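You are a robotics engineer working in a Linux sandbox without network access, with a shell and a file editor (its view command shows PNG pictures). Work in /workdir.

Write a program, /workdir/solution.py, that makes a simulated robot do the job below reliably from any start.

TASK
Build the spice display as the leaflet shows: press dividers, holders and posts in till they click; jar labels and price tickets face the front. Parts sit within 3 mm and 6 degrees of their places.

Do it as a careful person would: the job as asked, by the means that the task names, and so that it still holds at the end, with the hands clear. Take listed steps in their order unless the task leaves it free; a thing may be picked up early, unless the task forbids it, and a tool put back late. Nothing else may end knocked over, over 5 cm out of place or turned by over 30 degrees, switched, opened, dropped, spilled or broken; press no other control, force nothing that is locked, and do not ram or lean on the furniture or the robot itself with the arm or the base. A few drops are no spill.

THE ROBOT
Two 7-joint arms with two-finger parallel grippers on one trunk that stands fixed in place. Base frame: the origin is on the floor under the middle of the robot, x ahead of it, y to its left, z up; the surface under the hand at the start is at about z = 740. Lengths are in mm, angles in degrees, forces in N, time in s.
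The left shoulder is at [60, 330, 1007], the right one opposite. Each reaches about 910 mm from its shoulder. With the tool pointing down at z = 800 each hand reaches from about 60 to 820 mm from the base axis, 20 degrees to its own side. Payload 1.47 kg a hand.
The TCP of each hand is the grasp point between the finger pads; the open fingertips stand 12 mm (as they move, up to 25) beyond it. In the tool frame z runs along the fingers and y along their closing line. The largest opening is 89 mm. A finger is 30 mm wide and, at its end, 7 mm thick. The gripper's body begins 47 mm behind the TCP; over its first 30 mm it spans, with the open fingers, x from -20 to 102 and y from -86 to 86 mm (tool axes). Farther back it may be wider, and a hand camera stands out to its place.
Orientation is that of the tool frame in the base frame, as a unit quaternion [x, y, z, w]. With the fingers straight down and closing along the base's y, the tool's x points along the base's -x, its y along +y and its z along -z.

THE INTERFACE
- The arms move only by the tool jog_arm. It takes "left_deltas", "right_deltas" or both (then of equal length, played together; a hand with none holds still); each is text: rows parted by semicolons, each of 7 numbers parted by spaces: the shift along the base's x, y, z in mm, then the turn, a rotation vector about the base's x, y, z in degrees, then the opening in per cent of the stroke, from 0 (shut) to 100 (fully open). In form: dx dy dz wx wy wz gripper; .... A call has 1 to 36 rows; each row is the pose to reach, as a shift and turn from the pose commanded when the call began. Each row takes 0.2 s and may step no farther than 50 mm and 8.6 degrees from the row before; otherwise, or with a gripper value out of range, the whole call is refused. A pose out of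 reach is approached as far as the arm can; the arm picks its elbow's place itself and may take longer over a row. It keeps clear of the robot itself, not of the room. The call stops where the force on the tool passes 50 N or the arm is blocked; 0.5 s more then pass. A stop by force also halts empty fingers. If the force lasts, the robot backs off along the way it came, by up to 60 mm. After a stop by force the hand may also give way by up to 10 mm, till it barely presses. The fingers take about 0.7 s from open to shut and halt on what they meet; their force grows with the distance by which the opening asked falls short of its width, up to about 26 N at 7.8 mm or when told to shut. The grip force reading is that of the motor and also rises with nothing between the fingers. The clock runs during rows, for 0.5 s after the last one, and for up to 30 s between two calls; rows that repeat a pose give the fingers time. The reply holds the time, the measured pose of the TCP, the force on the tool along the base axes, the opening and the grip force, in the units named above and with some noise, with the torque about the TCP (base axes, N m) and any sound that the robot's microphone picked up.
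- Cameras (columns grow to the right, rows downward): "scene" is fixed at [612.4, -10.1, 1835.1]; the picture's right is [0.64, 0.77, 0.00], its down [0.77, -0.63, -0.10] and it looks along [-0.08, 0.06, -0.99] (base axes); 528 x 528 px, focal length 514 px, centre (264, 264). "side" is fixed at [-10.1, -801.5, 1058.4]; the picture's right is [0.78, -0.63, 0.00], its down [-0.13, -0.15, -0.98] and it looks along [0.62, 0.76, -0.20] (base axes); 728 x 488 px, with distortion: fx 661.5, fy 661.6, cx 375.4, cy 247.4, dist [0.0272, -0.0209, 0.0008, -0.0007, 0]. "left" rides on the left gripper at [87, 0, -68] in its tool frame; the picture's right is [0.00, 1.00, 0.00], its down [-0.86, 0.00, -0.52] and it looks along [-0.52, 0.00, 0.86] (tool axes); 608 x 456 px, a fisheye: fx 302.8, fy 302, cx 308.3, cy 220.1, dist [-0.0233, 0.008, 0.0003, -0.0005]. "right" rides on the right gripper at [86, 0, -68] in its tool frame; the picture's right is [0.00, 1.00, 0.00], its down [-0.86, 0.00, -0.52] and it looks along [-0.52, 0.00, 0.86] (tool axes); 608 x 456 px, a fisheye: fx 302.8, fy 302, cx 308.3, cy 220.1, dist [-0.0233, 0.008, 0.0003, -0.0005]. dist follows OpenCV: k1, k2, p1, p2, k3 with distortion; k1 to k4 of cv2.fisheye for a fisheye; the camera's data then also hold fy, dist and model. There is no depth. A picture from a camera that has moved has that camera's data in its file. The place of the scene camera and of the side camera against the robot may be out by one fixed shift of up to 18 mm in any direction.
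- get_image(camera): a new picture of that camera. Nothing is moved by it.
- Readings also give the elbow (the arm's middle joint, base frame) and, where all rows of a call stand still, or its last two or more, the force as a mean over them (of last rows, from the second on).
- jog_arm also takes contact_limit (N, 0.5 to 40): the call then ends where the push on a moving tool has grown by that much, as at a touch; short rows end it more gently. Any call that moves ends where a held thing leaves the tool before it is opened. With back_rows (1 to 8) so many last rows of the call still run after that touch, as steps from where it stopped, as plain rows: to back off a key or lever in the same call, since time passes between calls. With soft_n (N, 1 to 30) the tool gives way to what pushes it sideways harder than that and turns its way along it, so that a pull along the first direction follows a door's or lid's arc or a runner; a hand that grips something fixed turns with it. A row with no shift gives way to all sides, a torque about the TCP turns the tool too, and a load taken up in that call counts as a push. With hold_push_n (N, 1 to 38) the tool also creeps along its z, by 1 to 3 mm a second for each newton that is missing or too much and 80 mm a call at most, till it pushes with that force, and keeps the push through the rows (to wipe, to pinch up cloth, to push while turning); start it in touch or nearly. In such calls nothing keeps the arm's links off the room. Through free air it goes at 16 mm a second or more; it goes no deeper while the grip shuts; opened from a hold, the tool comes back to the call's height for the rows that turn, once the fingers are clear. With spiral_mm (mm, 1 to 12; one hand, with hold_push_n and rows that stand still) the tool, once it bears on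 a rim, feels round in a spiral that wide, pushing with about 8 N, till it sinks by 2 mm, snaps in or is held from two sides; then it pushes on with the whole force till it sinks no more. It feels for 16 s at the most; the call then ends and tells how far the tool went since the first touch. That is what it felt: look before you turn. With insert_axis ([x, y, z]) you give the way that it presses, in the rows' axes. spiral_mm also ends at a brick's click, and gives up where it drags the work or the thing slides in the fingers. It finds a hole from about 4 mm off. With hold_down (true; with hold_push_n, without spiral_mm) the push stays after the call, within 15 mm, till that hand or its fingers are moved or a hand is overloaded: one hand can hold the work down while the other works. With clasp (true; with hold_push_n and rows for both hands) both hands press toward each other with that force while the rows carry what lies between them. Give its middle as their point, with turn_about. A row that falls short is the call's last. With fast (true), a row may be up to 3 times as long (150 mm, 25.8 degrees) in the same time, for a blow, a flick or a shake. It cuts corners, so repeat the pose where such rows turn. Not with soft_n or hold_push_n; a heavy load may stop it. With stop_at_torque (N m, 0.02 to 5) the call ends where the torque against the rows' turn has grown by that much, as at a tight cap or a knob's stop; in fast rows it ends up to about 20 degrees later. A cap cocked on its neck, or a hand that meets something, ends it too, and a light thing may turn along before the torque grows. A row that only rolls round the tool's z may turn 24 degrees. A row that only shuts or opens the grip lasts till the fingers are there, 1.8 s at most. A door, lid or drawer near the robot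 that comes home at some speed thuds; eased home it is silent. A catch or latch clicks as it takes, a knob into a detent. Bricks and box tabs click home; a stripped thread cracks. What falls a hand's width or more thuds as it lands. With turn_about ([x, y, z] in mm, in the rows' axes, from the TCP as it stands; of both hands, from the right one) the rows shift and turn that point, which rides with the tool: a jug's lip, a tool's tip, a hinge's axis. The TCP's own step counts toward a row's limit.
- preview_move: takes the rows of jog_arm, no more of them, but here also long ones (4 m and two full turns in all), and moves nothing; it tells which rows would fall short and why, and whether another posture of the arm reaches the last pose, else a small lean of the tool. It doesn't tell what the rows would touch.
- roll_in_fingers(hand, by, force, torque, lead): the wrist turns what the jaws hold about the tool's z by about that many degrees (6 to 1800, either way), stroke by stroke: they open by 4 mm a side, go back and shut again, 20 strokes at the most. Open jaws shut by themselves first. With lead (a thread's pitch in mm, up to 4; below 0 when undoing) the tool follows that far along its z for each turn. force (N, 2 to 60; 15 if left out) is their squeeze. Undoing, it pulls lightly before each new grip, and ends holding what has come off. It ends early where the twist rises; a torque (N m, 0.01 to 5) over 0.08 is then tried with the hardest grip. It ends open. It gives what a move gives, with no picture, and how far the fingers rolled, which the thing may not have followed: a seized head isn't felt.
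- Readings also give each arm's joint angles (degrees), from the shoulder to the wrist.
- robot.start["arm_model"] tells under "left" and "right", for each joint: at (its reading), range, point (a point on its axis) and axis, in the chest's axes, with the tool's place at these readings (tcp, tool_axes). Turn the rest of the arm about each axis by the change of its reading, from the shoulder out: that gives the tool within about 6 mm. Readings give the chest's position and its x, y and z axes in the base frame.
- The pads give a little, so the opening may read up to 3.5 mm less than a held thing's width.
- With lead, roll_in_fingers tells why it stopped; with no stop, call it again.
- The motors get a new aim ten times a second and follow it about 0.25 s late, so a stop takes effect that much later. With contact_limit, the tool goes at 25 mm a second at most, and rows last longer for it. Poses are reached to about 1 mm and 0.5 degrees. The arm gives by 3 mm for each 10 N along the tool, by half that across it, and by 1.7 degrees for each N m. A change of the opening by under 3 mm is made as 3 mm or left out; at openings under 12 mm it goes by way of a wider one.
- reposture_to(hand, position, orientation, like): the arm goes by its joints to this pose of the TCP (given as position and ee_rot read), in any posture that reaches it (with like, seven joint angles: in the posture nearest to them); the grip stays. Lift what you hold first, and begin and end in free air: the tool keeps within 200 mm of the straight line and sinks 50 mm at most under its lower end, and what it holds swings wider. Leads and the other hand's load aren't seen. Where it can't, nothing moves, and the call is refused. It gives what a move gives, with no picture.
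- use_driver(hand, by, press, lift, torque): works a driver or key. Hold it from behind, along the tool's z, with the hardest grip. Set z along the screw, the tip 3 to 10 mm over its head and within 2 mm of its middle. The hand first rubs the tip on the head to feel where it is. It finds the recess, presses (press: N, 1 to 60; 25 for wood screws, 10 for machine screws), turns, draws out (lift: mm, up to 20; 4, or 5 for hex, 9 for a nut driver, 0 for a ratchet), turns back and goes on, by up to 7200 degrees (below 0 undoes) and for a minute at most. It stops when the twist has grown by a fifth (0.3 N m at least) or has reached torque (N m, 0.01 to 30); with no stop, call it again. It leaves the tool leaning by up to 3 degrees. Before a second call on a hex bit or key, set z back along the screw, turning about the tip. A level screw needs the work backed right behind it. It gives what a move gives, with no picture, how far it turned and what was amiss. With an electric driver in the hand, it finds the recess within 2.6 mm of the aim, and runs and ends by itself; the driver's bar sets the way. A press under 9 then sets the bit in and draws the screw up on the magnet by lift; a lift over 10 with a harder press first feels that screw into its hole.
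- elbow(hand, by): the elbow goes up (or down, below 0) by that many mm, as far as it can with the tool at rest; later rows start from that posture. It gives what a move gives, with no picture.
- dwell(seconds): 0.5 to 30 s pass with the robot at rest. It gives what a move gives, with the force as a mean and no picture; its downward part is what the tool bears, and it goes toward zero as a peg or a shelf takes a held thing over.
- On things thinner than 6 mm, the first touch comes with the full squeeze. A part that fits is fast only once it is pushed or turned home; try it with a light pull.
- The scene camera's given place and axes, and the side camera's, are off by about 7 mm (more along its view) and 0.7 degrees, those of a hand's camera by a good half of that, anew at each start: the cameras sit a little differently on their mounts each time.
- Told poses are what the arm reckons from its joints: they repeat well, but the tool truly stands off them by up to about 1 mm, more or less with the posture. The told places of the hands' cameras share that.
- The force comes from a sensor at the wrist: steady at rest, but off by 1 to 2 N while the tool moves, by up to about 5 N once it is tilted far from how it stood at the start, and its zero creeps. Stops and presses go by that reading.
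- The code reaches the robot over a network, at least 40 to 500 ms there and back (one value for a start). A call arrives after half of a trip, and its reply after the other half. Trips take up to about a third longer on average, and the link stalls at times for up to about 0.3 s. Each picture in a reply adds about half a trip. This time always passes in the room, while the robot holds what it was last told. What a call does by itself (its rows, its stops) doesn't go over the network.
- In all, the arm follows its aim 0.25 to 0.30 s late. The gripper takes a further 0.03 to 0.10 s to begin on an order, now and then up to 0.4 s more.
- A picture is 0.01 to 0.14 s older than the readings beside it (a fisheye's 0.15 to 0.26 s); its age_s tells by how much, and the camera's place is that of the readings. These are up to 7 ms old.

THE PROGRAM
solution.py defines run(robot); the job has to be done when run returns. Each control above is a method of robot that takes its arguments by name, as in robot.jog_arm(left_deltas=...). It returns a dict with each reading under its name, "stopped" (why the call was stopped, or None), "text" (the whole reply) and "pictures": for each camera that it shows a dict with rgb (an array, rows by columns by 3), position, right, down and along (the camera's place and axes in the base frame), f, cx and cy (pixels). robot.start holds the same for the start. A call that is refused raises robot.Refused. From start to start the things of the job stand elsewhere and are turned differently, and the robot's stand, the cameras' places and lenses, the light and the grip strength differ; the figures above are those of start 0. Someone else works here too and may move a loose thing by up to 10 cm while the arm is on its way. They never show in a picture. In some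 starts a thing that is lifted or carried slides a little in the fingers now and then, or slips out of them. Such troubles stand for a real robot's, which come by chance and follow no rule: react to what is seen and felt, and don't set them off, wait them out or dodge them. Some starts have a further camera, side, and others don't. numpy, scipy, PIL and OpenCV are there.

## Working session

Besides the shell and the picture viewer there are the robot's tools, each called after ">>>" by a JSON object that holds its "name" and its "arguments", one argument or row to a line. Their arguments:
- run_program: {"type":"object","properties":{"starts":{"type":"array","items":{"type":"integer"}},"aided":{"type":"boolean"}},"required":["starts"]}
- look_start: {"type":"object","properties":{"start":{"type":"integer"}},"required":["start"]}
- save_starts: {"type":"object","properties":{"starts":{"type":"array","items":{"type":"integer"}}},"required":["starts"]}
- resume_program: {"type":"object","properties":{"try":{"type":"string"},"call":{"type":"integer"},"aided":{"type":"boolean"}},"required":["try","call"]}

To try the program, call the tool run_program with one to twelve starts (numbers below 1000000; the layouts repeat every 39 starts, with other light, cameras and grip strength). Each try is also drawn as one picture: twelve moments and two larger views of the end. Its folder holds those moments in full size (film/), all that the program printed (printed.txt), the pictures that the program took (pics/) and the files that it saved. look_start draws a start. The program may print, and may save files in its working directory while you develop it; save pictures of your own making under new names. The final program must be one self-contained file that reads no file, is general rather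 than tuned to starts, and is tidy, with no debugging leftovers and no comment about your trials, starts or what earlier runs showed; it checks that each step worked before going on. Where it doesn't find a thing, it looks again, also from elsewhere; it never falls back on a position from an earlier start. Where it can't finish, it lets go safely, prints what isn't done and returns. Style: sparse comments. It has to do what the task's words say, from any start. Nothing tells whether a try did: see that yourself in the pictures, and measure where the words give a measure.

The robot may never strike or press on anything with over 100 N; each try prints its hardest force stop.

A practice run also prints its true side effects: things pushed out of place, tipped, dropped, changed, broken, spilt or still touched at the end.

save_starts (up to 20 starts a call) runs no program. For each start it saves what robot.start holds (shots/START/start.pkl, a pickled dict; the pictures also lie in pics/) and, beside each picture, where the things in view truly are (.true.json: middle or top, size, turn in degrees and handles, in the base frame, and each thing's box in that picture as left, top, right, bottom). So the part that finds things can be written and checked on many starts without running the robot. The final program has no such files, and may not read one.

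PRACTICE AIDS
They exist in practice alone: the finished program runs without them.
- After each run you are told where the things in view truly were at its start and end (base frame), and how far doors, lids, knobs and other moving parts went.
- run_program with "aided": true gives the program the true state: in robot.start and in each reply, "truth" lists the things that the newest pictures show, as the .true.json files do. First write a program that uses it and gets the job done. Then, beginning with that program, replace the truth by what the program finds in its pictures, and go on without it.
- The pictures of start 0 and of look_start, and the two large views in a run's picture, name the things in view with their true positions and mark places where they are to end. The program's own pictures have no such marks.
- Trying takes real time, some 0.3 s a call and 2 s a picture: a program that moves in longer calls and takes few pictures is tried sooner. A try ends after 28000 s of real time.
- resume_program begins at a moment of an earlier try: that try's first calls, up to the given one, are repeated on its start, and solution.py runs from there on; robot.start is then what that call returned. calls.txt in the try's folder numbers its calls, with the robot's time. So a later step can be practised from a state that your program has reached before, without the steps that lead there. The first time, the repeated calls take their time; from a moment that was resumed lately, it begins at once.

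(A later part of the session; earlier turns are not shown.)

```bash
cd /workdir; cat src/f_job.py; cat dev/hooks.py
```

```text
# ---------------------------------------------------------------- handling

def offset(part, goal):
    """How far the part's lower end is from where the goal has it, and by how many degrees it is turned."""
    foot = [(0, 0, part.shape.lo[2])] if part.kind in ROUND else part.shape.corners[part.shape.corners[:, 2] <= 0]
    degrees = angle(part.pose[:3, 2], goal[:3, 2]) if part.kind == 'post' else norm(rotvec(part.pose @ inv(goal)))
    return norm(moved(part.pose, foot) - moved(goal, foot)).max(), degrees


def upright(part):
    return part.pose[2, 2] > .9


class Hands(Scene):
    """Takes parts up, passes them from hand to hand and puts them aside."""

    def holder_of(self, part):
        return next((arm for arm in self.arms if arm.held is part), None)

    def plan_for(self, part, goals, without=()):
        holding = None
        if arm := self.holder_of(part):
            holding = Stance(arm, Grasp(part.kind, inv(arm.grip), arm.width), part.pose, False)
            holding.cost = holding.extra = 0.0
            holding.grasp.possible = True
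        return plan(self.arms, part, goals, [t for t in self.known(part) if t not in without], holding)

    def fetch(self, part, goals, make_way=True):
        """Brings the part into a hand that can set it down at one of the goals; returns that hand's stance there."""
        for _ in range(8):
            if part.pose is None:
                self.hunt(part)
            if not self.holder_of(part):
                self.study(part)
            way = self.plan_for(part, goals)
            if way is None and not make_way:
                break
            if way is None:
                self.make_way(part, goals)
                continue
            note('plan', part, part.pose, way.cost, way.pick.arm.side, pt(way.pick.tcp), way.pick.gap, way.place.arm.side, pt(way.place.tcp), way.place.gap)  #dev
            if self.holder_of(part) or self.pick(part, way.pick):
                if way.meet is not None:
                    self.hand_over(part, way)
                return way.place
        raise Trouble(f'the {part} could not be taken up')

    def pick(self, part, stance):
        """Takes the part up, unless a last look shows that it has moved."""
        arm, grasp = stance.arm, stance.grasp
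        arm.set_gap(stance.gap)
        arm.travel(stance.hover())
        view = arm.look()
        if not self.confirm(part, view):
            part.pose = None
            return False
        self.review([view], part)
        options = [Stance(arm, grasp, part.pose @ flat(0, 0, 0, yaw), False) for yaw in TURNS.get(part.kind, (0,))]
        now = min(options, key=lambda s: norm(rotvec(s.tcp @ inv(stance.tcp))))
        if (norm((now.tcp - stance.tcp)[:3, 3]) > 6 or norm(rotvec(now.tcp @ inv(stance.tcp))) > 16
                or now.judge(self.known(part)) == np.inf):
            return False
        if now.gap != stance.gap:
            arm.set_gap(now.gap)
        arm.line(now.hover())
        self.grasp(arm, part, now.tcp, grasp)
        if arm.feel(now.way * (36 if part.kind == 'post' else 14), 25, 5):
            self.let_go(arm, now.gap, now.way)
            raise Trouble(f'the {part} would not come up')
        return True

    def grasp(self, arm, part, tcp, grasp):
        start, gap = arm.aim, arm.opening * STROKE / 100
        touched = arm.feel((tcp - start)[:3, 3], 7, 5) and norm((tcp - arm.pose)[:3, 3]) > 3
        if not touched:
            arm.set_gap(0, 3)
        if touched or not max(grasp.width - 4.5, .6) < arm.gap < grasp.width + 2.5:
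            missed = f'the fingers did not close on the {part} ({arm.gap:.1f} mm)'
            arm.set_gap(gap, 2)
            arm.line(start)
            if not self.holder_of(part):
                part.last, part.pose = part.centre, None
            raise Trouble(missed)
        off = inv(arm.pose) @ tcp
        arm.held, arm.width, arm.sag = part, grasp.width, np.zeros(3)
        arm.grip = pose(off[:3, 3] * (1, 0, 1), turn(Y, rotvec(off)[1])) @ inv(grasp.tcp)
        part.placed, part.views = False, []

    def let_go(self, arm, gap, way):
        """Opens and draws back till the fingertips are clear of the part."""
        part, arm.held = arm.held, None
        arm.set_gap(gap, 3)
        reach = (moved(part.pose, part.shape.corners) @ way).max() - (moved(arm.pose, gripper(round(gap)).corners) @ way).min()
        arm.line(shifted(arm.aim, way * min(reach + 25, 75)), 12)

    def hand_over(self, part, way):
        giver, taker, grasp = way.pick.arm, way.place.arm, way.place.grasp
        if not taker.parked():
            taker.park()
        giver.travel(way.meet @ inv(giver.grip))
        taker.set_gap(grasp.width + 16)
        taker.travel(backed(part.pose @ grasp.tcp, 55))
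        self.measure(giver, [taker.look(), giver.look()])
        taker.line(backed(part.pose @ grasp.tcp, 45))
        self.grasp(taker, part, part.pose @ grasp.tcp, grasp)
        self.let_go(giver, giver.width + 16, -giver.pose[:3, 2])
        giver.park()

    def measure(self, arm, views):
        """Finds how the part sits in the fingers, whose own view comes last; tells whether all of that was seen."""
        part, others, own = arm.held, self.known(arm.held), views[-1]
        start, sight = shifted(part.pose, own.sag - arm.sag), unit(part.centre - own.eye)
        lay = lambda spread, shift: fit(part, views, others, spread, arm.pose[:3, :3], shifted(start, shift))
        best = lay((1, .4, 1, .2, .6, .2), 0)
        for doubt in (1, 3):
            slid = max((lay(doubt * np.array([2, .4, 2.5, .3, 3, .3]), shift) for shift in (0, 3 * sight, -3 * sight, -5 * Z, -10 * Z)),
                       key=lambda result: result[1])
            T, met, length = best = slid if slid[1] > best[1] + .04 else best
            if met > .6 and length > 40:
                break
        if met < .5 or length < 40:
            return False
        margin = np.inf
        if part.kind == 'jar':
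            U, margin = facing_label(part, T, views, others)
            note('label', yaw_of(inv(T) @ U), margin)  #dev
            T = U if margin > CLEAR else T
        part.pose, arm.grip, arm.sag = T, inv(arm.pose) @ T, own.sag
        return margin > CLEAR

    def spots(self, part):
        """Poses at rest on the mats that are clear of all else, the handiest first."""
        others = [t for t in self.known(part) if t.kind not in FLOORS]
        stands = part.kind in ('jar', 'sign')
        R = self.base.pose[:3, :3] if stands else part.pose[:3, :3]
        options = []
        for mat, x, y, yaw in itertools.product(self.mats.values(), range(-110, 111, 22), range(-88, 89, 22), (0, 90)):
            T = pose(moved(mat.pose, (x, y, 0)), turn(Z, yaw) @ R)
            T[:3, 3] -= np.r_[(T[:3, :3] @ part.shape.centre)[:2], (part.shape.corners @ R[2]).min()]
            points = moved(T, part.shape.corners)
            if (abs(moved(inv(mat.pose), points)[:, :2]) > mat.shape.hi[:2] - 5).any():
                continue
            points = moved(T, part.shape.points[::4])
            room = min(t.distance(points, 70) for t in others)
            if room > 12 and mat.distance(points + 8 * Z, 8) > 7.5:
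                arm = min(self.arms, key=lambda arm: norm(arm.shoulder - part.centre))
                options.append((norm((T[:3, 3] - arm.shoulder)[:2]) / 100 - room / 15 + yaw / 200, T))
        chosen = []
        for _, T in sorted(options, key=lambda option: option[0]):
            if all(norm((T - U)[:3, 3]) > 60 or norm(rotvec(T @ inv(U))) > 45 for U in chosen):
                chosen.append(T)
        return chosen[:8]

    def put_aside(self, part, spot):
        stance = self.fetch(part, [spot], make_way=False)
        arm = stance.arm
        arm.travel(shifted(stance.where, 20 * Z) @ inv(arm.grip))
        if not arm.feel(-26 * Z, 3, 1.5):
            arm.feel(-6 * Z, 3, 1)
        self.let_go(arm, stance.gap, Z)
        part.pose = at_rest(part, part.pose, self.known(part), self.table)
        if not self.confirm(part, arm.look()):
            part.pose = None

    def make_way(self, part, goals):
        """Moves what is in the way, or the part itself, so that the part can then be brought to a goal."""
        nearness = lambda t: min(apart(t, Thing(part.kind, T), 140) for T in (part.pose, *goals))
        loose = sorted((t for t in self.known(part) if t in self.parts and not t.placed
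                        and (t.kind in ('jar', 'sign') or not upright(t)) and nearness(t) < 140), key=nearness)
        if loose and not self.holder_of(part) and self.plan_for(part, goals, loose):
            blocker = next((t for t in loose if self.plan_for(part, goals, [t])), loose[0])
            for spot in self.spots(blocker):
                if apart(Thing(blocker.kind, spot), part, 60) > nearness(blocker) + 15 and self.plan_for(blocker, [spot]):
                    note('aside', blocker, spot)  #dev
                    return self.put_aside(blocker, spot)
        if part.kind in ('jar', 'sign') or not upright(part):
            for spot in self.spots(part):
                if self.plan_for(part, [spot]) and plan(self.arms, Thing(part.kind, spot), goals, self.known(part)):
                    note('aside', part, spot)  #dev
                    return self.put_aside(part, spot)
        if upright(part) or self.holder_of(part):
            raise Trouble(f'there is no way to bring the {part} to its place')
        self.drag(part, goals)

    def drag(self, part, goals):
        """Slides a lying part out of a tight place, under the shut fingertips."""
        others = self.known(part)
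        floor = lambda point: floor_under(point, others, self.table)
        top = np.r_[part.centre[:2], moved(part.pose, part.shape.corners)[:, 2].max() + fingertip(0)]
        for length, degrees in itertools.product((22, 45), range(0, 360, 45)):
            shift = length * heading(degrees)
            path = [Thing(part.kind, shifted(part.pose, shift * t + 2 * Z)) for t in (.3, .6, 1)]
            if (floor(top + shift) != floor(top) or any(apart(there, t) < .5 for there in path for t in others)
                    or not plan(self.arms, Thing(part.kind, shifted(part.pose, shift)), goals, others)):
                continue
            for arm, yaw in itertools.product(self.nearest_arms(top), range(0, 360, 45)):
                T = pose(top, tool_axes(180 + yaw))
                hands = [moved(shifted(T, d + 3 * Z), gripper(0).points) for d in (0, shift / 2, shift)]
                if arm.posture(T) is not None and min(self.room(points, others, 3) for points in hands) > 1.5:
                    note('drag', part, shift)  #dev
                    arm.set_gap(0)
                    arm.travel(shifted(T, 20 * Z))
                    arm.feel(-26 * Z, 2.5, 1.5)
                    arm.jog([shifted(arm.aim, shift * t) for t in np.clip(np.linspace(-.3, 1, 20), 0, 1)], hold_push_n=4)
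                    arm.line(shifted(arm.aim, 45 * Z))
                    part.last, part.pose = part.centre + shift, None
                    return
        raise Trouble(f'there is no way to grip the {part}')

    def recover(self, trouble=None, keep=None):
        """Frees the hands of all but the part to keep, and takes the free ones out of the way."""
        for arm in sorted(self.arms, key=lambda arm: not (isinstance(trouble, Slipped) and trouble.arm is arm)):
            with contextlib.suppress(Trouble):
                if isinstance(trouble, Slipped) and trouble.arm is arm and (part := arm.held):
                    part.last, part.pose, arm.held = part.centre, None, None
                    arm.set_gap(arm.width + 16)
                    arm.feel(40 * Z, 15, 5)
                elif arm.held and arm.held is not keep:
                    self.put_down(arm)
        for arm in self.arms:
            with contextlib.suppress(Trouble):
                if not arm.held and not isinstance(trouble, Slipped):
                    arm.park()

    def put_down(self, arm):
        """Sets what the hand holds on a mat, or failing that on whatever is under it."""
        part = arm.held
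        with contextlib.suppress(Trouble):
            spot = next((T for T in self.spots(part) if self.plan_for(part, [T])), None)
            if spot is not None:
                return self.put_aside(part, spot)
        if arm := self.holder_of(part):
            for _ in range(4):
                if arm.feel(-90 * Z, 4, 2.5):
                    break
            self.let_go(arm, arm.width + 12, Z)
            part.last, part.pose = part.centre, None


# ---------------------------------------------------------------- the job

# How far above its seat a part first meets what takes it.
ENTRY = {'divider': 8, 'post': 10, 'holder': 8, 'ticket': 18, 'jar': 40, 'sign': 18}
WATCH_FROM = {'divider': 230, 'post': 240, 'holder': 190, 'ticket': 190, 'jar': 230, 'sign': 290}


class Step:
    def __init__(self, name, kind, colour, place):
        self.name, self.kind, self.colour, self.place = name, kind, colour, pose(place)
        self.part = None

    def done(self):
        return bool(self.part and self.part.placed)


class Job(Hands):
    def steps(self):
        """The leaflet's steps in their order."""
        lanes = list(zip(self.lanes, LANES))
        return ([Step(f'divider {i}', 'divider', None, p) for i, p in enumerate(DIVIDER_PLACES, 1)]
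                + [Step(f'post {i}', 'post', None, p) for i, p in enumerate(POST_PLACES, 1)]
                + [Step(f'holder {i}', 'holder', None, (HOLDER_X, y, 0)) for i, y in enumerate(LANES, 1)]
                + [Step(f'{colour} ticket', 'ticket', colour, (HOLDER_X, y, TICKET_Z)) for colour, y in lanes]
                + [Step(f'{row} {colour} jar', 'jar', colour, (x, y, 0))
                   for row, x in zip(('back', 'front'), JAR_ROWS) for colour, y in (lanes[1], lanes[0], lanes[2])]
                + [Step('sign', 'sign', None, SIGN_PLACE)])

    def install(self, step):
        note('STEP', step.name, DEV['t'], DEV['calls'], time.process_time(), time.time() - DEV['wall'])  #dev
        for arm in self.arms:
            arm.barred = []
        for left in range(6)[::-1]:
            try:
                step.part = step.part or self.choose(step)
                stance = self.fetch(step.part, [self.base.pose @ step.place])
                place = inv(self.base.pose) @ stance.where
                self.seat(stance.arm, place, stance.gap)
                if not step.done():
                    self.inspect(stance.arm, step.part, place, .7 if left > 2 else 1)
            except Trouble as trouble:
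                note('TROUBLE', trouble)  #dev
                self.recover(trouble, step.part if left % 2 else None)
                if not left and not step.done():
                    raise
            if step.done():
                return

    def choose(self, step):
        """Of the parts that would do, the easiest."""
        spare = [t for t in self.parts if (t.kind, t.colour) == (step.kind, step.colour) and not t.placed]
        if len(spare) == 1:
            return spare[0]
        ways = [t.pose is not None and self.plan_for(t, [self.base.pose @ step.place]) for t in spare]
        return spare[int(np.argmin([way.cost if way else 99 for way in ways]))]

    def observe(self, arm, part, place, height, again=0):
        """Both hands' views of the part; the free hand looks along the line on which the fingers close, if it can."""
        goal = self.base.pose @ place
        azimuths = np.degrees(np.arctan2(*arm.pose[1::-1, 1])) + np.array([0, 180])
        if part.kind == 'jar':
            azimuths = yaw_of(goal) + np.array([125, -125])
        points = np.outer((-.95, -.8, .8, .95), part.shape.hi * (1, 1, 0)) + height * Z
        view = arm.other.watch(moved(goal, (0, 0, 30)), azimuths + (0, 40, -40)[again % 3], 38, WATCH_FROM[part.kind], 75,
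                               again > 0, part, points)
        return self.anchor([view for view in (view, arm.look()) if view])

    def over(self, place, height):
        return shifted(self.base.pose @ place, height * Z)

    def align(self, arm, place):
        """Brings the held part just over its place, as both hands' cameras see it."""
        part, misses = arm.held, 0
        for i in range(4):
            height = ENTRY[part.kind] + (6 if i else 11)
            far = norm((self.over(place, height) - part.pose)[:2, 3]) > 12
            (arm.travel if far else arm.line)(self.over(place, height) @ inv(arm.grip))
            views = self.observe(arm, part, place, 18 * (part.kind == 'jar'), misses)
            seen = len(views) > 1 and self.measure(arm, views)
            distance, degrees = offset(part, self.over(place, height))
            note('align', i, part.pose, distance, degrees, seen, [view.id for view in views])  #dev
            if degrees > 10:
                raise Trouble(f'the {part} has turned in the fingers')
            if seen and distance < 2.5 and degrees < 2.5:
                break
            misses += not seen
        arm.line(self.over(place, ENTRY[part.kind] + 3) @ inv(arm.grip))

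    def seat(self, arm, place, gap):
        """Lowers the held part into its place, presses it till it clicks if it is of that kind, and lets go."""
        part, pressed = arm.held, arm.held.kind in PRESSED
        height = lambda: part.pose[2, 3] - self.over(place, 0)[2, 3]
        for attempt in range(4):
            self.align(arm, place)
            clicks = self.clicks
            if attempt and part.kind != 'jar':
                arm.jog([arm.aim] * 3, hold_push_n=30 if pressed else 8, spiral_mm=2 + attempt, insert_axis=[0, 0, -1])
            elif pressed:
                arm.feel(-(height() + 30) * Z, 30, 1.5)
            else:
                arm.feel(-(height() + .8) * Z, 4, 1.5)
            home = self.clicks > clicks if pressed else height() < 7
            note('seat', part, home, part.pose, self.over(place, 0))  #dev
            # A pressed part that resists a light pull is fast, even if no click was heard.
            if home or arm.feel((ENTRY[part.kind] + 10 - height()) * Z, 6, 2) and pressed and height() < 3:
                part.pose, part.placed = self.over(place, 0), pressed
                return self.let_go(arm, gap, Z)
        raise Trouble(f'the {part} would not go in')

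    def inspect(self, arm, part, place, leeway):
        """Checks by sight that a part that was set down is within that share of the allowed 3 mm and 6 degrees."""
        for again in range(3):
            views, others = self.observe(arm, part, place, .7 * part.shape.hi[2], again), self.known(part)
            seen = Sighting(Blotch(part, views, others), others, self.over(place, 0), (2, 2, .3, .4, .4, 2))
            if seen.worth > .55:
                part.pose, part.views = seen.pose, views
                break
        else:
            part.last = part.centre
            self.hunt(part)
        if part.kind == 'jar':
            T, margin = facing_label(part, part.pose, part.views, others)
            part.pose = T if margin > CLEAR else part.pose @ flat(0, 0, 0, label_end(part.pose, part.views, others))
        else:
            leeway = 1.3
        distance, degrees = offset(part, self.over(place, 0))
        note('inspect', part, part.pose, distance, degrees, seen.worth, [view.id for view in views])  #dev
        if distance > 3 * leeway or degrees > 6 * leeway:
            raise Trouble(f'the {part} is off its place')
        part.placed = True


def run(robot):
    job, steps = Job(robot), []
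    try:
        job.survey()
        steps = job.steps()
        for step in steps:
            job.install(step)
        print('The display is built.')
    except Trouble as trouble:
        print(f'Stopped: {trouble}. Not done:', ', '.join(step.name for step in steps if not step.done()) or 'all steps')
    finally:
        DEV['until'] = 1e9  #dev
        job.recover()
        note('END', DEV['t'], DEV['calls'], time.process_time(), time.time() - DEV['wall'])  #dev
        job.overview()  #dev


# ---------------------------------------------------------------- development hooks
import os, pickle, time, copy
DEV = dict(n=0, calls=0, truth=None, t=0, on=os.path.basename(os.getcwd()) != 'workdir', rig=None, wall=time.time())
np.set_printoptions(suppress=True, linewidth=200)


def log(*a):
    if DEV['on']:
        with open('log.txt', 'a') as f:
            print(*a, file=f)
    elif DEV.get('echo'):
        print(*a)


def ps(T):
    if T is None: return 'None'
    return '(%.1f %.1f %.1f y%.1f t%.1f)' % (*T[:3, 3], yaw_of(T), angle(T[:3, 2], Z))


def pt(T):
    return '(%.1f %.1f %.1f y%.0f t%.0f)' % (*T[:3, 3], np.degrees(np.arctan2(-T[0, 1], T[1, 1])), angle(T[:3, 2], -Z))


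def freeze(things):
    return [(t.kind, t.colour, None if t.pose is None else t.pose.copy(), t.placed) for t in things]


class Skip(Exception):
    pass


STEP_LIMIT, RUN_LIMIT = 200, 1600


def note(what, *a):
    if what == 'STEP':
        DEV['until'] = DEV['t'] + STEP_LIMIT
        if DEV['t'] > RUN_LIMIT and DEV['on']: raise Trouble('dev time limit')
    if what == 'call':
        rig, control, arguments, reply = a
        DEV['calls'] += 1; DEV['t'] = reply['t']; DEV['rig'] = rig
        side = arguments.get('hand') or ('left' if 'left_deltas' in arguments else 'right' if 'right_deltas' in arguments else None)
        extra = [l for l in reply['text'].split('\n') if l and not l.startswith(('left_', 'right_', 'chest', 't:', 'left joints', 'right joints', 'stopped'))]
        opts = {k: v for k, v in arguments.items() if 'deltas' not in k and k not in ('hand', 'position', 'orientation', 'like')}
        for arm in rig.arms:
            if arm.side == side or side is None and arm.held:
                log('  #%d t%.0f %s %s %s F%s g%.1f q%s' % (DEV['calls'], reply['t'], control[:3], arm.side[0], pt(arm.pose), arm.force.round(1), arm.gap,
                    np.degrees(arm.q).round().astype(int).tolist()), ' '.join(map(str, opts.values())), (reply['stopped'] or '').split('; the comm')[0].replace('the force on the tool changed by as much as was asked', 'touch').replace('stopped in ', ''), ' '.join(extra))
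        if DEV['on'] and DEV['t'] > DEV.get('until', 1e9):
            DEV['until'] = 1e9; raise Skip('dev step limit')
    elif what == 'look':
        arm, view = a
        view.id = DEV['n']; DEV['n'] += 1; DEV['calls'] += 1
        if not DEV['on']: return
        rig = arm.rig if isinstance(arm, Arm) else arm
        name = arm.side if isinstance(arm, Arm) else 'scene'
        d = {k: v for k, v in view.__dict__.items() if k not in ('blockers', 'rgb')}
        d.update(jpg=cv2.imencode('.png', view.rgb)[1], name=name, things=freeze(rig.things), truth=DEV['truth'], table=rig.table,
                 arms=[(x.pose, x.q, x.gap, x.held and rig.things.index(x.held)) for x in rig.arms])
        pickle.dump(d, open('v%03d.pkl' % view.id, 'wb'))
        log('  #%d view %d %s eye %s' % (DEV['calls'], view.id, name, view.eye.round()))
    else:
        log(what, *[ps(x) if isinstance(x, np.ndarray) and x.shape == (4, 4) else np.round(x, 2) if isinstance(x, (np.ndarray, float)) else str(x) for x in a])


def _picture(self, camera):
    reply = self.robot.get_image(camera=camera)
    DEV['truth'] = reply.get('truth')
    return reply['pictures'][camera]


Rig.picture = _picture

_install = Job.install


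def _dev_install(self, step):
    try:
        _install(self, step)
    except (Skip, Trouble) as trouble:
        if 'dev time' in str(trouble) or not DEV['on']: raise
        DEV['until'] = 1e9
        print('Not done:', step.name, trouble); log('SKIP', step.name, trouble)
        self.recover(trouble)


Job.install = _dev_install
```

>>> {"name": "run_program", "arguments": {
  "starts": [2,20,25,27,28,35,36,24],
  "aided": true
}}

```text
start 2: the program ran to its end; ended at 1099 s after 431 calls; force stops 0; side effects: none; picture: runs/014_start2/film.png
truly, at the start (base frame, mm): header sign middle [694.0, -336.0, 779.0], turned 90.0 degrees; red price ticket middle [539.0, 179.0, 770.0], turned -88.0 degrees; chilli flake jar middle [736.0, 265.0, 794.0], turned -74.0 degrees; chilli flake jar middle [634.0, 342.0, 794.0], turned -110.0 degrees; yellow price ticket middle [534.0, 339.0, 770.0], turned -88.0 degrees; five spice jar middle [739.0, 185.0, 794.0], turned -80.0 degrees; five spice jar middle [636.0, 262.0, 794.0], turned -63.0 degrees; green price ticket middle [536.0, 259.0, 770.0], turned -88.0 degrees; green pepper jar middle [734.0, 344.0, 794.0], turned -98.0 degrees; green pepper jar middle [639.0, 182.0, 794.0], turned -105.0 degrees; lane divider middle [568.0, -262.0, 768.0], turned -90.0 degrees; lane divider middle [568.0, -314.0, 768.0], turned -90.0 degrees; lane divider middle [568.0, -366.0, 768.0], turned -90.0 degrees; lane divider middle [568.0, -418.0, 768.0], turned -90.0 degrees; ticket holder middle [703.0, -196.0, 746.0], turned 15.0 degrees; ticket holder middle [663.0, -340.0, 758.0], turned -90.0 degrees
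truly, at the end (base frame, mm): header sign middle [736.0, -40.0, 901.0], turned 90.0 degrees; red price ticket middle [598.0, 18.0, 780.0], turned -90.0 degrees; chilli flake jar middle [688.0, 18.0, 800.0], turned -91.0 degrees; chilli flake jar middle [637.0, 18.0, 800.0], turned -91.0 degrees; yellow price ticket middle [599.0, -41.0, 781.0], turned -90.0 degrees; five spice jar middle [637.0, -40.0, 800.0], turned -90.0 degrees; five spice jar middle [690.0, -40.0, 800.0], turned -90.0 degrees; green price ticket middle [599.0, -98.0, 780.0], turned -90.0 degrees; green pepper jar middle [638.0, -98.0, 800.0], turned -90.0 degrees; green pepper jar middle [689.0, -98.0, 800.0], turned -90.0 degrees; lane divider middle [660.0, 47.0, 774.0], turned -90.0 degrees; lane divider middle [660.0, -11.0, 774.0], turned -90.0 degrees; lane divider middle [660.0, -69.0, 774.0], turned -90.0 degrees; lane divider middle [660.0, -127.0, 774.0], turned -90.0 degrees; ticket holder middle [598.0, 17.0, 764.0], turned 90.0 degrees; ticket holder middle [598.0, -40.0, 766.0], turned -90.0 degrees
The display is built.

start 20: the program ran to its end; ended at 1096 s after 426 calls; force stops 0; side effects: none; picture: runs/014_start20/film.png
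truly, at the start (base frame, mm): header sign middle [623.0, -329.0, 779.0], turned -87.0 degrees; red price ticket middle [446.0, 229.0, 770.0], turned -87.0 degrees; chilli flake jar middle [642.0, 318.0, 794.0], turned -73.0 degrees; chilli flake jar middle [538.0, 394.0, 794.0], turned -109.0 degrees; yellow price ticket middle [438.0, 389.0, 770.0], turned -87.0 degrees; five spice jar middle [646.0, 239.0, 794.0], turned -79.0 degrees; five spice jar middle [542.0, 314.0, 794.0], turned -62.0 degrees; green price ticket middle [442.0, 309.0, 770.0], turned -87.0 degrees; green pepper jar middle [649.0, 416.0, 794.0], turned 1.0 degrees; green pepper jar middle [546.0, 234.0, 794.0], turned -104.0 degrees; lane divider middle [468.0, -212.0, 768.0], turned -90.0 degrees; lane divider middle [468.0, -264.0, 768.0], turned -90.0 degrees; lane divider middle [468.0, -316.0, 768.0], turned -90.0 degrees; lane divider middle [468.0, -368.0, 768.0], turned -90.0 degrees; ticket holder middle [563.0, -208.0, 758.0], turned -90.0 degrees; ticket holder middle [563.0, -290.0, 758.0], turned -90.0 degrees
truly, at the end (base frame, mm): header sign middle [636.0, 11.0, 901.0], turned -90.0 degrees; red price ticket middle [498.0, 66.0, 780.0], turned -90.0 degrees; chilli flake jar middle [589.0, 68.0, 800.0], turned -91.0 degrees; chilli flake jar middle [536.0, 68.0, 800.0], turned -90.0 degrees; yellow price ticket middle [498.0, 10.0, 780.0], turned -90.0 degrees; five spice jar middle [536.0, 10.0, 800.0], turned -89.0 degrees; five spice jar middle [589.0, 11.0, 800.0], turned -90.0 degrees; green price ticket middle [498.0, -48.0, 780.0], turned -90.0 degrees; green pepper jar middle [538.0, -49.0, 800.0], turned -90.0 degrees; green pepper jar middle [590.0, -47.0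, 800.0], turned -90.0 degrees; lane divider middle [559.0, 97.0, 774.0], turned -90.0 degrees; lane divider middle [559.0, 39.0, 774.0], turned -90.0 degrees; lane divider middle [560.0, -19.0, 774.0], turned -90.0 degrees; lane divider middle [560.0, -77.0, 774.0], turned -90.0 degrees; ticket holder middle [497.0, 67.0, 764.0], turned -90.0 degrees; ticket holder middle [498.0, 10.0, 764.0], turned -90.0 degrees
The display is built.

start 25: the program ran to its end; ended at 1077 s after 443 calls; force stops 0; side effects: none; picture: runs/014_start25/film.png
truly, at the start (base frame, mm): header sign middle [664.0, -340.0, 779.0], turned -90.0 degrees; red price ticket middle [498.0, 180.0, 770.0], turned -90.0 degrees; chilli flake jar middle [698.0, 260.0, 794.0], turned -76.0 degrees; chilli flake jar middle [598.0, 340.0, 794.0], turned -112.0 degrees; yellow price ticket middle [498.0, 340.0, 770.0], turned -90.0 degrees; five spice jar middle [698.0, 180.0, 794.0], turned -82.0 degrees; five spice jar middle [598.0, 260.0, 794.0], turned -65.0 degrees; green price ticket middle [498.0, 260.0, 770.0], turned -90.0 degrees; green pepper jar middle [698.0, 340.0, 794.0], turned -100.0 degrees; green pepper jar middle [598.0, 180.0, 794.0], turned -107.0 degrees; lane divider middle [518.0, -262.0, 768.0], turned -90.0 degrees; lane divider middle [518.0, -314.0, 768.0], turned -90.0 degrees; lane divider middle [518.0, -366.0, 768.0], turned -90.0 degrees; lane divider middle [518.0, -418.0, 768.0], turned -90.0 degrees; ticket holder middle [613.0, -258.0, 758.0], turned -90.0 degrees; ticket holder middle [613.0, -340.0, 758.0], turned -90.0 degrees
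truly, at the end (base frame, mm): header sign middle [685.0, -39.0, 901.0], turned -89.0 degrees; red price ticket middle [548.0, -98.0, 780.0], turned -90.0 degrees; chilli flake jar middle [639.0, 19.0, 800.0], turned -89.0 degrees; chilli flake jar middle [586.0, 19.0, 800.0], turned -89.0 degrees; yellow price ticket middle [548.0, 18.0, 780.0], turned -90.0 degrees; five spice jar middle [587.0, -40.0, 800.0], turned -90.0 degrees; five spice jar middle [639.0, -39.0, 800.0], turned -89.0 degrees; green price ticket middle [548.0, -40.0, 780.0], turned -89.0 degrees; green pepper jar middle [639.0, -97.0, 800.0], turned -90.0 degrees; green pepper jar middle [587.0, -97.0, 800.0], turned -90.0 degrees; lane divider middle [609.0, 48.0, 774.0], turned -90.0 degrees; lane divider middle [610.0, -10.0, 774.0], turned -90.0 degrees; lane divider middle [610.0, -68.0, 774.0], turned -90.0 degrees; lane divider middle [610.0, -126.0, 774.0], turned -90.0 degrees; ticket holder middle [548.0, -39.0, 764.0], turned -90.0 degrees; ticket holder middle [547.0, 19.0, 764.0], turned -90.0 degrees
The display is built.

start 27: the program ran to its end; ended at 1326 s after 450 calls; force stops 0; side effects: none; picture: runs/014_start27/film.png
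truly, at the start (base frame, mm): header sign middle [573.0, -183.0, 779.0], turned 100.0 degrees; red price ticket middle [398.0, 380.0, 770.0], turned -90.0 degrees; chilli flake jar middle [598.0, 460.0, 794.0], turned -76.0 degrees; chilli flake jar middle [498.0, 540.0, 794.0], turned -112.0 degrees; yellow price ticket middle [398.0, 540.0, 770.0], turned -90.0 degrees; five spice jar middle [598.0, 380.0, 794.0], turned -82.0 degrees; five spice jar middle [498.0, 460.0, 794.0], turned -65.0 degrees; green price ticket middle [398.0, 460.0, 770.0], turned -90.0 degrees; green pepper jar middle [598.0, 540.0, 794.0], turned -100.0 degrees; green pepper jar middle [498.0, 380.0, 794.0], turned -107.0 degrees; lane divider middle [418.0, -62.0, 768.0], turned -90.0 degrees; lane divider middle [418.0, -114.0, 768.0], turned -90.0 degrees; lane divider middle [418.0, -166.0, 768.0], turned -90.0 degrees; lane divider middle [418.0, -218.0, 768.0], turned -90.0 degrees; ticket holder middle [513.0, -58.0, 758.0], turned -90.0 degrees; ticket holder middle [513.0, -140.0, 758.0], turned -90.0 degrees
truly, at the end (base frame, mm): header sign middle [586.0, 159.0, 901.0], turned 90.0 degrees; red price ticket middle [448.0, 218.0, 780.0], turned -90.0 degrees; chilli flake jar middle [540.0, 218.0, 800.0], turned -89.0 degrees; chilli flake jar middle [487.0, 219.0, 800.0], turned -89.0 degrees; yellow price ticket middle [449.0, 160.0, 780.0], turned -90.0 degrees; five spice jar middle [488.0, 160.0, 800.0], turned -90.0 degrees; five spice jar middle [540.0, 161.0, 800.0], turned -90.0 degrees; green price ticket middle [449.0, 102.0, 780.0], turned -90.0 degrees; green pepper jar middle [540.0, 103.0, 800.0], turned -90.0 degrees; green pepper jar middle [486.0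, 104.0, 800.0], turned -90.0 degrees; lane divider middle [510.0, 247.0, 774.0], turned -90.0 degrees; lane divider middle [510.0, 189.0, 774.0], turned -90.0 degrees; lane divider middle [510.0, 131.0, 774.0], turned -90.0 degrees; lane divider middle [510.0, 73.0, 774.0], turned -90.0 degrees; ticket holder middle [448.0, 219.0, 764.0], turned -90.0 degrees; ticket holder middle [448.0, 103.0, 764.0], turned -90.0 degrees
The display is built.

start 28: the program ran to its end; ended at 1097 s after 421 calls; force stops 0; side effects: none; picture: runs/014_start28/film.png
truly, at the start (base frame, mm): header sign middle [667.0, -287.0, 779.0], turned -90.0 degrees; red price ticket middle [498.0, 230.0, 770.0], turned -90.0 degrees; chilli flake jar middle [698.0, 310.0, 794.0], turned -76.0 degrees; chilli flake jar middle [598.0, 390.0, 794.0], turned -112.0 degrees; yellow price ticket middle [498.0, 390.0, 770.0], turned -90.0 degrees; five spice jar middle [698.0, 230.0, 794.0], turned -82.0 degrees; five spice jar middle [598.0, 310.0, 794.0], turned -65.0 degrees; green price ticket middle [498.0, 310.0, 770.0], turned -90.0 degrees; green pepper jar middle [698.0, 390.0, 794.0], turned -100.0 degrees; green pepper jar middle [598.0, 230.0, 794.0], turned -107.0 degrees; lane divider middle [521.0, -210.0, 768.0], turned -90.0 degrees; lane divider middle [521.0, -262.0, 768.0], turned -90.0 degrees; lane divider middle [521.0, -314.0, 768.0], turned -90.0 degrees; lane divider middle [522.0, -366.0, 768.0], turned -90.0 degrees; ticket holder middle [616.0, -206.0, 758.0], turned -90.0 degrees; ticket holder middle [616.0, -288.0, 758.0], turned -90.0 degrees
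truly, at the end (base frame, mm): header sign middle [686.0, 11.0, 901.0], turned -90.0 degrees; red price ticket middle [548.0, -48.0, 780.0], turned -90.0 degrees; chilli flake jar middle [639.0, 68.0, 800.0], turned -91.0 degrees; chilli flake jar middle [587.0, 68.0, 800.0], turned -90.0 degrees; yellow price ticket middle [548.0, 10.0, 780.0], turned -90.0 degrees; five spice jar middle [587.0, 11.0, 800.0], turned -91.0 degrees; five spice jar middle [639.0, 10.0, 800.0], turned -92.0 degrees; green price ticket middle [548.0, 68.0, 780.0], turned -90.0 degrees; green pepper jar middle [587.0, -48.0, 800.0], turned -89.0 degrees; green pepper jar middle [639.0, -48.0, 800.0], turned -89.0 degrees; lane divider middle [610.0, 97.0, 774.0], turned -90.0 degrees; lane divider middle [610.0, 39.0, 774.0], turned -90.0 degrees; lane divider middle [610.0, -19.0, 774.0], turned -90.0 degrees; lane divider middle [610.0, -77.0, 774.0], turned -90.0 degrees; ticket holder middle [548.0, 11.0, 764.0], turned -90.0 degrees; ticket holder middle [548.0, 69.0, 764.0], turned -90.0 degrees
The display is built.

start 35: the program ran to its end; ended at 1102 s after 411 calls; force stops 0; side effects: none; picture: runs/014_start35/film.png
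truly, at the start (base frame, mm): header sign middle [669.0, -336.0, 767.0], turned 176.0 degrees; red price ticket middle [498.0, 330.0, 770.0], turned -90.0 degrees; chilli flake jar middle [698.0, 410.0, 794.0], turned -76.0 degrees; chilli flake jar middle [598.0, 490.0, 794.0], turned -112.0 degrees; yellow price ticket middle [498.0, 490.0, 770.0], turned -90.0 degrees; five spice jar middle [698.0, 330.0, 794.0], turned -82.0 degrees; five spice jar middle [598.0, 410.0, 794.0], turned -65.0 degrees; green price ticket middle [498.0, 410.0, 770.0], turned -90.0 degrees; green pepper jar middle [698.0, 490.0, 794.0], turned -100.0 degrees; green pepper jar middle [598.0, 330.0, 794.0], turned -107.0 degrees; lane divider middle [518.0, -112.0, 768.0], turned -90.0 degrees; lane divider middle [518.0, -164.0, 768.0], turned -90.0 degrees; lane divider middle [518.0, -216.0, 768.0], turned -90.0 degrees; lane divider middle [518.0, -268.0, 768.0], turned -90.0 degrees; ticket holder middle [613.0, -108.0, 758.0], turned -90.0 degrees; ticket holder middle [613.0, -190.0, 758.0], turned -90.0 degrees
truly, at the end (base frame, mm): header sign middle [687.0, 110.0, 901.0], turned -90.0 degrees; red price ticket middle [548.0, 169.0, 780.0], turned -91.0 degrees; chilli flake jar middle [639.0, 168.0, 800.0], turned -91.0 degrees; chilli flake jar middle [588.0, 168.0, 800.0], turned -90.0 degrees; yellow price ticket middle [548.0, 111.0, 780.0], turned -91.0 degrees; five spice jar middle [587.0, 110.0, 800.0], turned -90.0 degrees; five spice jar middle [639.0, 110.0, 800.0], turned -91.0 degrees; green price ticket middle [549.0, 53.0, 780.0], turned -90.0 degrees; green pepper jar middle [640.0, 52.0, 800.0], turned -91.0 degrees; green pepper jar middle [588.0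, 52.0, 800.0], turned -90.0 degrees; lane divider middle [610.0, 197.0, 774.0], turned -91.0 degrees; lane divider middle [610.0, 139.0, 774.0], turned -90.0 degrees; lane divider middle [610.0, 81.0, 774.0], turned -90.0 degrees; lane divider middle [610.0, 23.0, 774.0], turned -90.0 degrees; ticket holder middle [548.0, 169.0, 764.0], turned -90.0 degrees; ticket holder middle [548.0, 110.0, 764.0], turned -90.0 degrees
The display is built.

start 36: the program ran to its end; ended at 1104 s after 438 calls; force stops 0; side effects: none; picture: runs/014_start36/film.png
truly, at the start (base frame, mm): header sign middle [714.0, -145.0, 779.0], turned -162.0 degrees; red price ticket middle [498.0, 330.0, 770.0], turned -90.0 degrees; chilli flake jar middle [698.0, 410.0, 794.0], turned -76.0 degrees; chilli flake jar middle [598.0, 490.0, 794.0], turned -112.0 degrees; yellow price ticket middle [498.0, 490.0, 770.0], turned -90.0 degrees; five spice jar middle [698.0, 330.0, 794.0], turned -82.0 degrees; five spice jar middle [598.0, 410.0, 794.0], turned -65.0 degrees; green price ticket middle [498.0, 410.0, 770.0], turned -90.0 degrees; green pepper jar middle [698.0, 490.0, 794.0], turned -100.0 degrees; green pepper jar middle [598.0, 330.0, 794.0], turned -107.0 degrees; lane divider middle [504.0, -130.0, 768.0], turned -78.0 degrees; lane divider middle [514.0, -181.0, 768.0], turned -78.0 degrees; lane divider middle [525.0, -232.0, 768.0], turned -78.0 degrees; lane divider middle [536.0, -283.0, 768.0], turned -78.0 degrees; ticket holder middle [596.0, -107.0, 758.0], turned -78.0 degrees; ticket holder middle [613.0, -187.0, 758.0], turned -78.0 degrees
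truly, at the end (base frame, mm): header sign middle [685.0, 110.0, 901.0], turned -90.0 degrees; red price ticket middle [547.0, 169.0, 780.0], turned -90.0 degrees; chilli flake jar middle [640.0, 168.0, 800.0], turned -90.0 degrees; chilli flake jar middle [586.0, 168.0, 800.0], turned -91.0 degrees; yellow price ticket middle [548.0, 111.0, 780.0], turned -90.0 degrees; five spice jar middle [587.0, 110.0, 800.0], turned -90.0 degrees; five spice jar middle [638.0, 109.0, 800.0], turned -91.0 degrees; green price ticket middle [547.0, 53.0, 780.0], turned -90.0 degrees; green pepper jar middle [587.0, 52.0, 800.0], turned -91.0 degrees; green pepper jar middle [639.0, 52.0, 800.0], turned -90.0 degrees; lane divider middle [610.0, 197.0, 774.0], turned -90.0 degrees; lane divider middle [610.0, 81.0, 774.0], turned -90.0 degrees; lane divider middle [609.0, 23.0, 774.0], turned -90.0 degrees; lane divider middle [610.0, 139.0, 774.0], turned 90.0 degrees; ticket holder middle [548.0, 169.0, 764.0], turned -90.0 degrees; ticket holder middle [547.0, 52.0, 764.0], turned -90.0 degrees
The display is built.

start 24: the program ran to its end; ended at 1036 s after 420 calls; force stops 0; side effects: none; picture: runs/014_start24/film.png
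truly, at the start (base frame, mm): header sign middle [614.0, -290.0, 779.0], turned -90.0 degrees; red price ticket middle [448.0, 230.0, 770.0], turned -90.0 degrees; chilli flake jar middle [648.0, 310.0, 794.0], turned -76.0 degrees; chilli flake jar middle [548.0, 390.0, 794.0], turned -112.0 degrees; yellow price ticket middle [448.0, 390.0, 770.0], turned -90.0 degrees; five spice jar middle [648.0, 230.0, 794.0], turned -82.0 degrees; five spice jar middle [548.0, 310.0, 794.0], turned -65.0 degrees; green price ticket middle [448.0, 310.0, 770.0], turned -90.0 degrees; green pepper jar middle [661.0, 403.0, 794.0], turned -78.0 degrees; green pepper jar middle [548.0, 230.0, 794.0], turned -107.0 degrees; lane divider middle [468.0, -212.0, 768.0], turned -90.0 degrees; lane divider middle [468.0, -264.0, 768.0], turned -90.0 degrees; lane divider middle [468.0, -316.0, 768.0], turned -90.0 degrees; lane divider middle [468.0, -368.0, 768.0], turned -90.0 degrees; ticket holder middle [563.0, -208.0, 758.0], turned -90.0 degrees; ticket holder middle [563.0, -290.0, 758.0], turned -90.0 degrees
truly, at the end (base frame, mm): header sign middle [635.0, 8.0, 890.0], turned -90.0 degrees; red price ticket middle [499.0, 68.0, 782.0], turned -90.0 degrees; chilli flake jar middle [589.0, 68.0, 800.0], turned -90.0 degrees; chilli flake jar middle [537.0, 68.0, 800.0], turned -90.0 degrees; yellow price ticket middle [499.0, 9.0, 780.0], turned -90.0 degrees; five spice jar middle [537.0, 9.0, 800.0], turned -89.0 degrees; five spice jar middle [589.0, 10.0, 800.0], turned -91.0 degrees; green price ticket middle [498.0, -48.0, 780.0], turned -90.0 degrees; green pepper jar middle [590.0, -48.0, 800.0], turned -90.0 degrees; green pepper jar middle [537.0, -48.0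, 800.0], turned -90.0 degrees; lane divider middle [559.0, 97.0, 774.0], turned -90.0 degrees; lane divider middle [560.0, 39.0, 774.0], turned -90.0 degrees; lane divider middle [560.0, -19.0, 774.0], turned -90.0 degrees; lane divider middle [560.0, -77.0, 774.0], turned -90.0 degrees; ticket holder middle [498.0, 10.0, 764.0], turned -90.0 degrees; ticket holder middle [498.0, 68.0, 766.0], turned -90.0 degrees
Not done: post 2 there is no way to grip the post
The display is built.
```

```bash
cd /workdir/dev; cat res.py | head -60; python3 res.py 014
```

```text
# summary of runs: python3 res.py 013
from h1 import *
import glob,sys,os
for d in sorted(glob.glob(f'../runs/{sys.argv[1]}_*'),key=lambda d:int(d.split('start')[1])):
    run=os.path.basename(d); L=open(d+'/log.txt').read().split('\n')
    end=[l for l in L if l.startswith('END')]; step=None; ev=[]
    for l in L:
        if l.startswith('STEP'): step=' '.join(l.split()[1:-4]); last=l
        elif l.startswith(('TROUBLE','SKIP')): ev.append(f'[{step}] {l[:70]}')
        elif l.startswith(('aside','drag','audit')): ev.append(f'[{step}] '+l.split('(')[0][:40])
        elif l.startswith('seat') and 'False' in l: ev.append(f'[{step}] miss')
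        elif l.startswith('align') and 'False' in l: ev.append(f'[{step}] unseen')
    print(run,end[0] if end else 'running '+(last if step else ''))
    if ev: print('   ',*[e if ev.count(e)==1 else f'{e} x{ev.count(e)}' for i,e in enumerate(ev) if e not in ev[:i]],sep=' | ')
    if not end: continue
    v=load(run,[int(sorted(glob.glob(d+'/v*.pkl'))[-1][-7:-4])])[0]
    if not v.truth: continue
    base=next(t for t in things_of(v) if t.kind=='base'); TB=true_base(v.truth,base.pose); out=[]
    for t in true_things([v.truth]):
        P={'jar':[(x,y,42) for x in JAR_ROWS for y in LANES],'ticket':[(HOLDER_X,y,22) for y in LANES],'sign':[(68,0,142.5)],
           'holder':[(HOLDER_X,y,6) for y in LANES],'divider':[(x,y,16) for x,y,_ in DIVIDER_PLACES]}.get(t.kind)
        if not P: continue
        q=moved(inv(TB),t.mid); e=min((q-p for p in P),key=norm); y=wrap(yaw_of(inv(TB)@t.pose))
        if t.kind in('divider','holder','sign'): y=wrap(2*y)/2
        if t.kind=='jar' or norm(e)>1.8 or abs(y)>2.5 or t.tilt>2: out.append('%s%s %.1f/%.0f%s'%((t.colour or '')[:1],t.kind[:1].upper(),norm(e),y,'/t%.0f'%t.tilt if t.tilt>1 else ''))
    print('    n%d'%len(v.truth),*out)
014_start2 END 1099.1 430 151.67 1436.05
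    | [holder 2] aside sign  x2 | [holder 2] TROUBLE the right arm fell short | [front green jar] aside green jar 
    n16 rJ 0.9/-1 rJ 0.3/-1 yJ 0.3/-0 yJ 1.0/-0 gJ 0.9/-0 gJ 0.3/-0 H 2.2/-0
014_start20 END 1095.8 425 131.19 1518.12
    | [holder 1] miss | [holder 3] aside sign  | [holder 3] miss | [red ticket] miss
    n16 rT 1.9/-0/t2 rJ 0.9/-1 rJ 0.4/-0 yJ 0.7/1 yJ 0.9/-0 gJ 1.5/-0 gJ 1.4/-0
014_start24 END 1036.2 419 130.42 1451.73
    | [post 2] TROUBLE the post slipped out of the fingers | [post 2] TROUBLE there is no way to grip the post x5 | [post 2] SKIP post 2 there is no way to grip the post | [holder 3] miss | [yellow ticket] miss
    n16 S 10.3/-0/t9 rT 2.9/-0/t4 rJ 0.7/-0 rJ 0.7/-0 yJ 1.1/1 yJ 0.5/-1 gJ 1.1/-0 gJ 0.5/-0 H 2.5/-0/t2
014_start25 END 1077.2 442 130.65 1452.54
    | [holder 3] drag holder [-15.56 -15.56   0.  ] | [front yellow jar] TROUBLE the yellow jar slipped out of the fingers
    n16 rJ 0.9/1 rJ 0.8/1 yJ 1.2/-0 yJ 0.8/1 gJ 0.7/-0 gJ 0.7/-0
014_start27 END 1325.3 449 154.09 1677.16
    | [front red jar] unseen
    n16 rJ 1.0/1 rJ 0.8/1 yJ 1.1/0 yJ 1.4/0 gJ 1.5/0 gJ 1.9/0
014_start28 END 1096.2 420 124.12 1465.58
    n16 rJ 0.3/-1 rJ 0.5/0 yJ 0.7/-1 yJ 0.3/-2 gJ 0.5/1 gJ 0.4/1
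014_start35 END 1101.2 410 116.84 1427.03
    | [holder 1] miss | [holder 2] miss | [sign] aside sign 
    n16 rJ 0.7/-1 rJ 1.2/0 yJ 0.7/0 yJ 0.7/-1 gJ 1.3/-1 gJ 1.3/0
014_start36 END 1103.4 437 145.4 1513.16
    | [holder 1] miss | [holder 3] aside sign  | [holder 3] miss
    n16 rJ 1.5/0 rJ 1.5/-1 yJ 1.2/0 yJ 1.5/-1 gJ 1.3/-1 gJ 1.3/0
```

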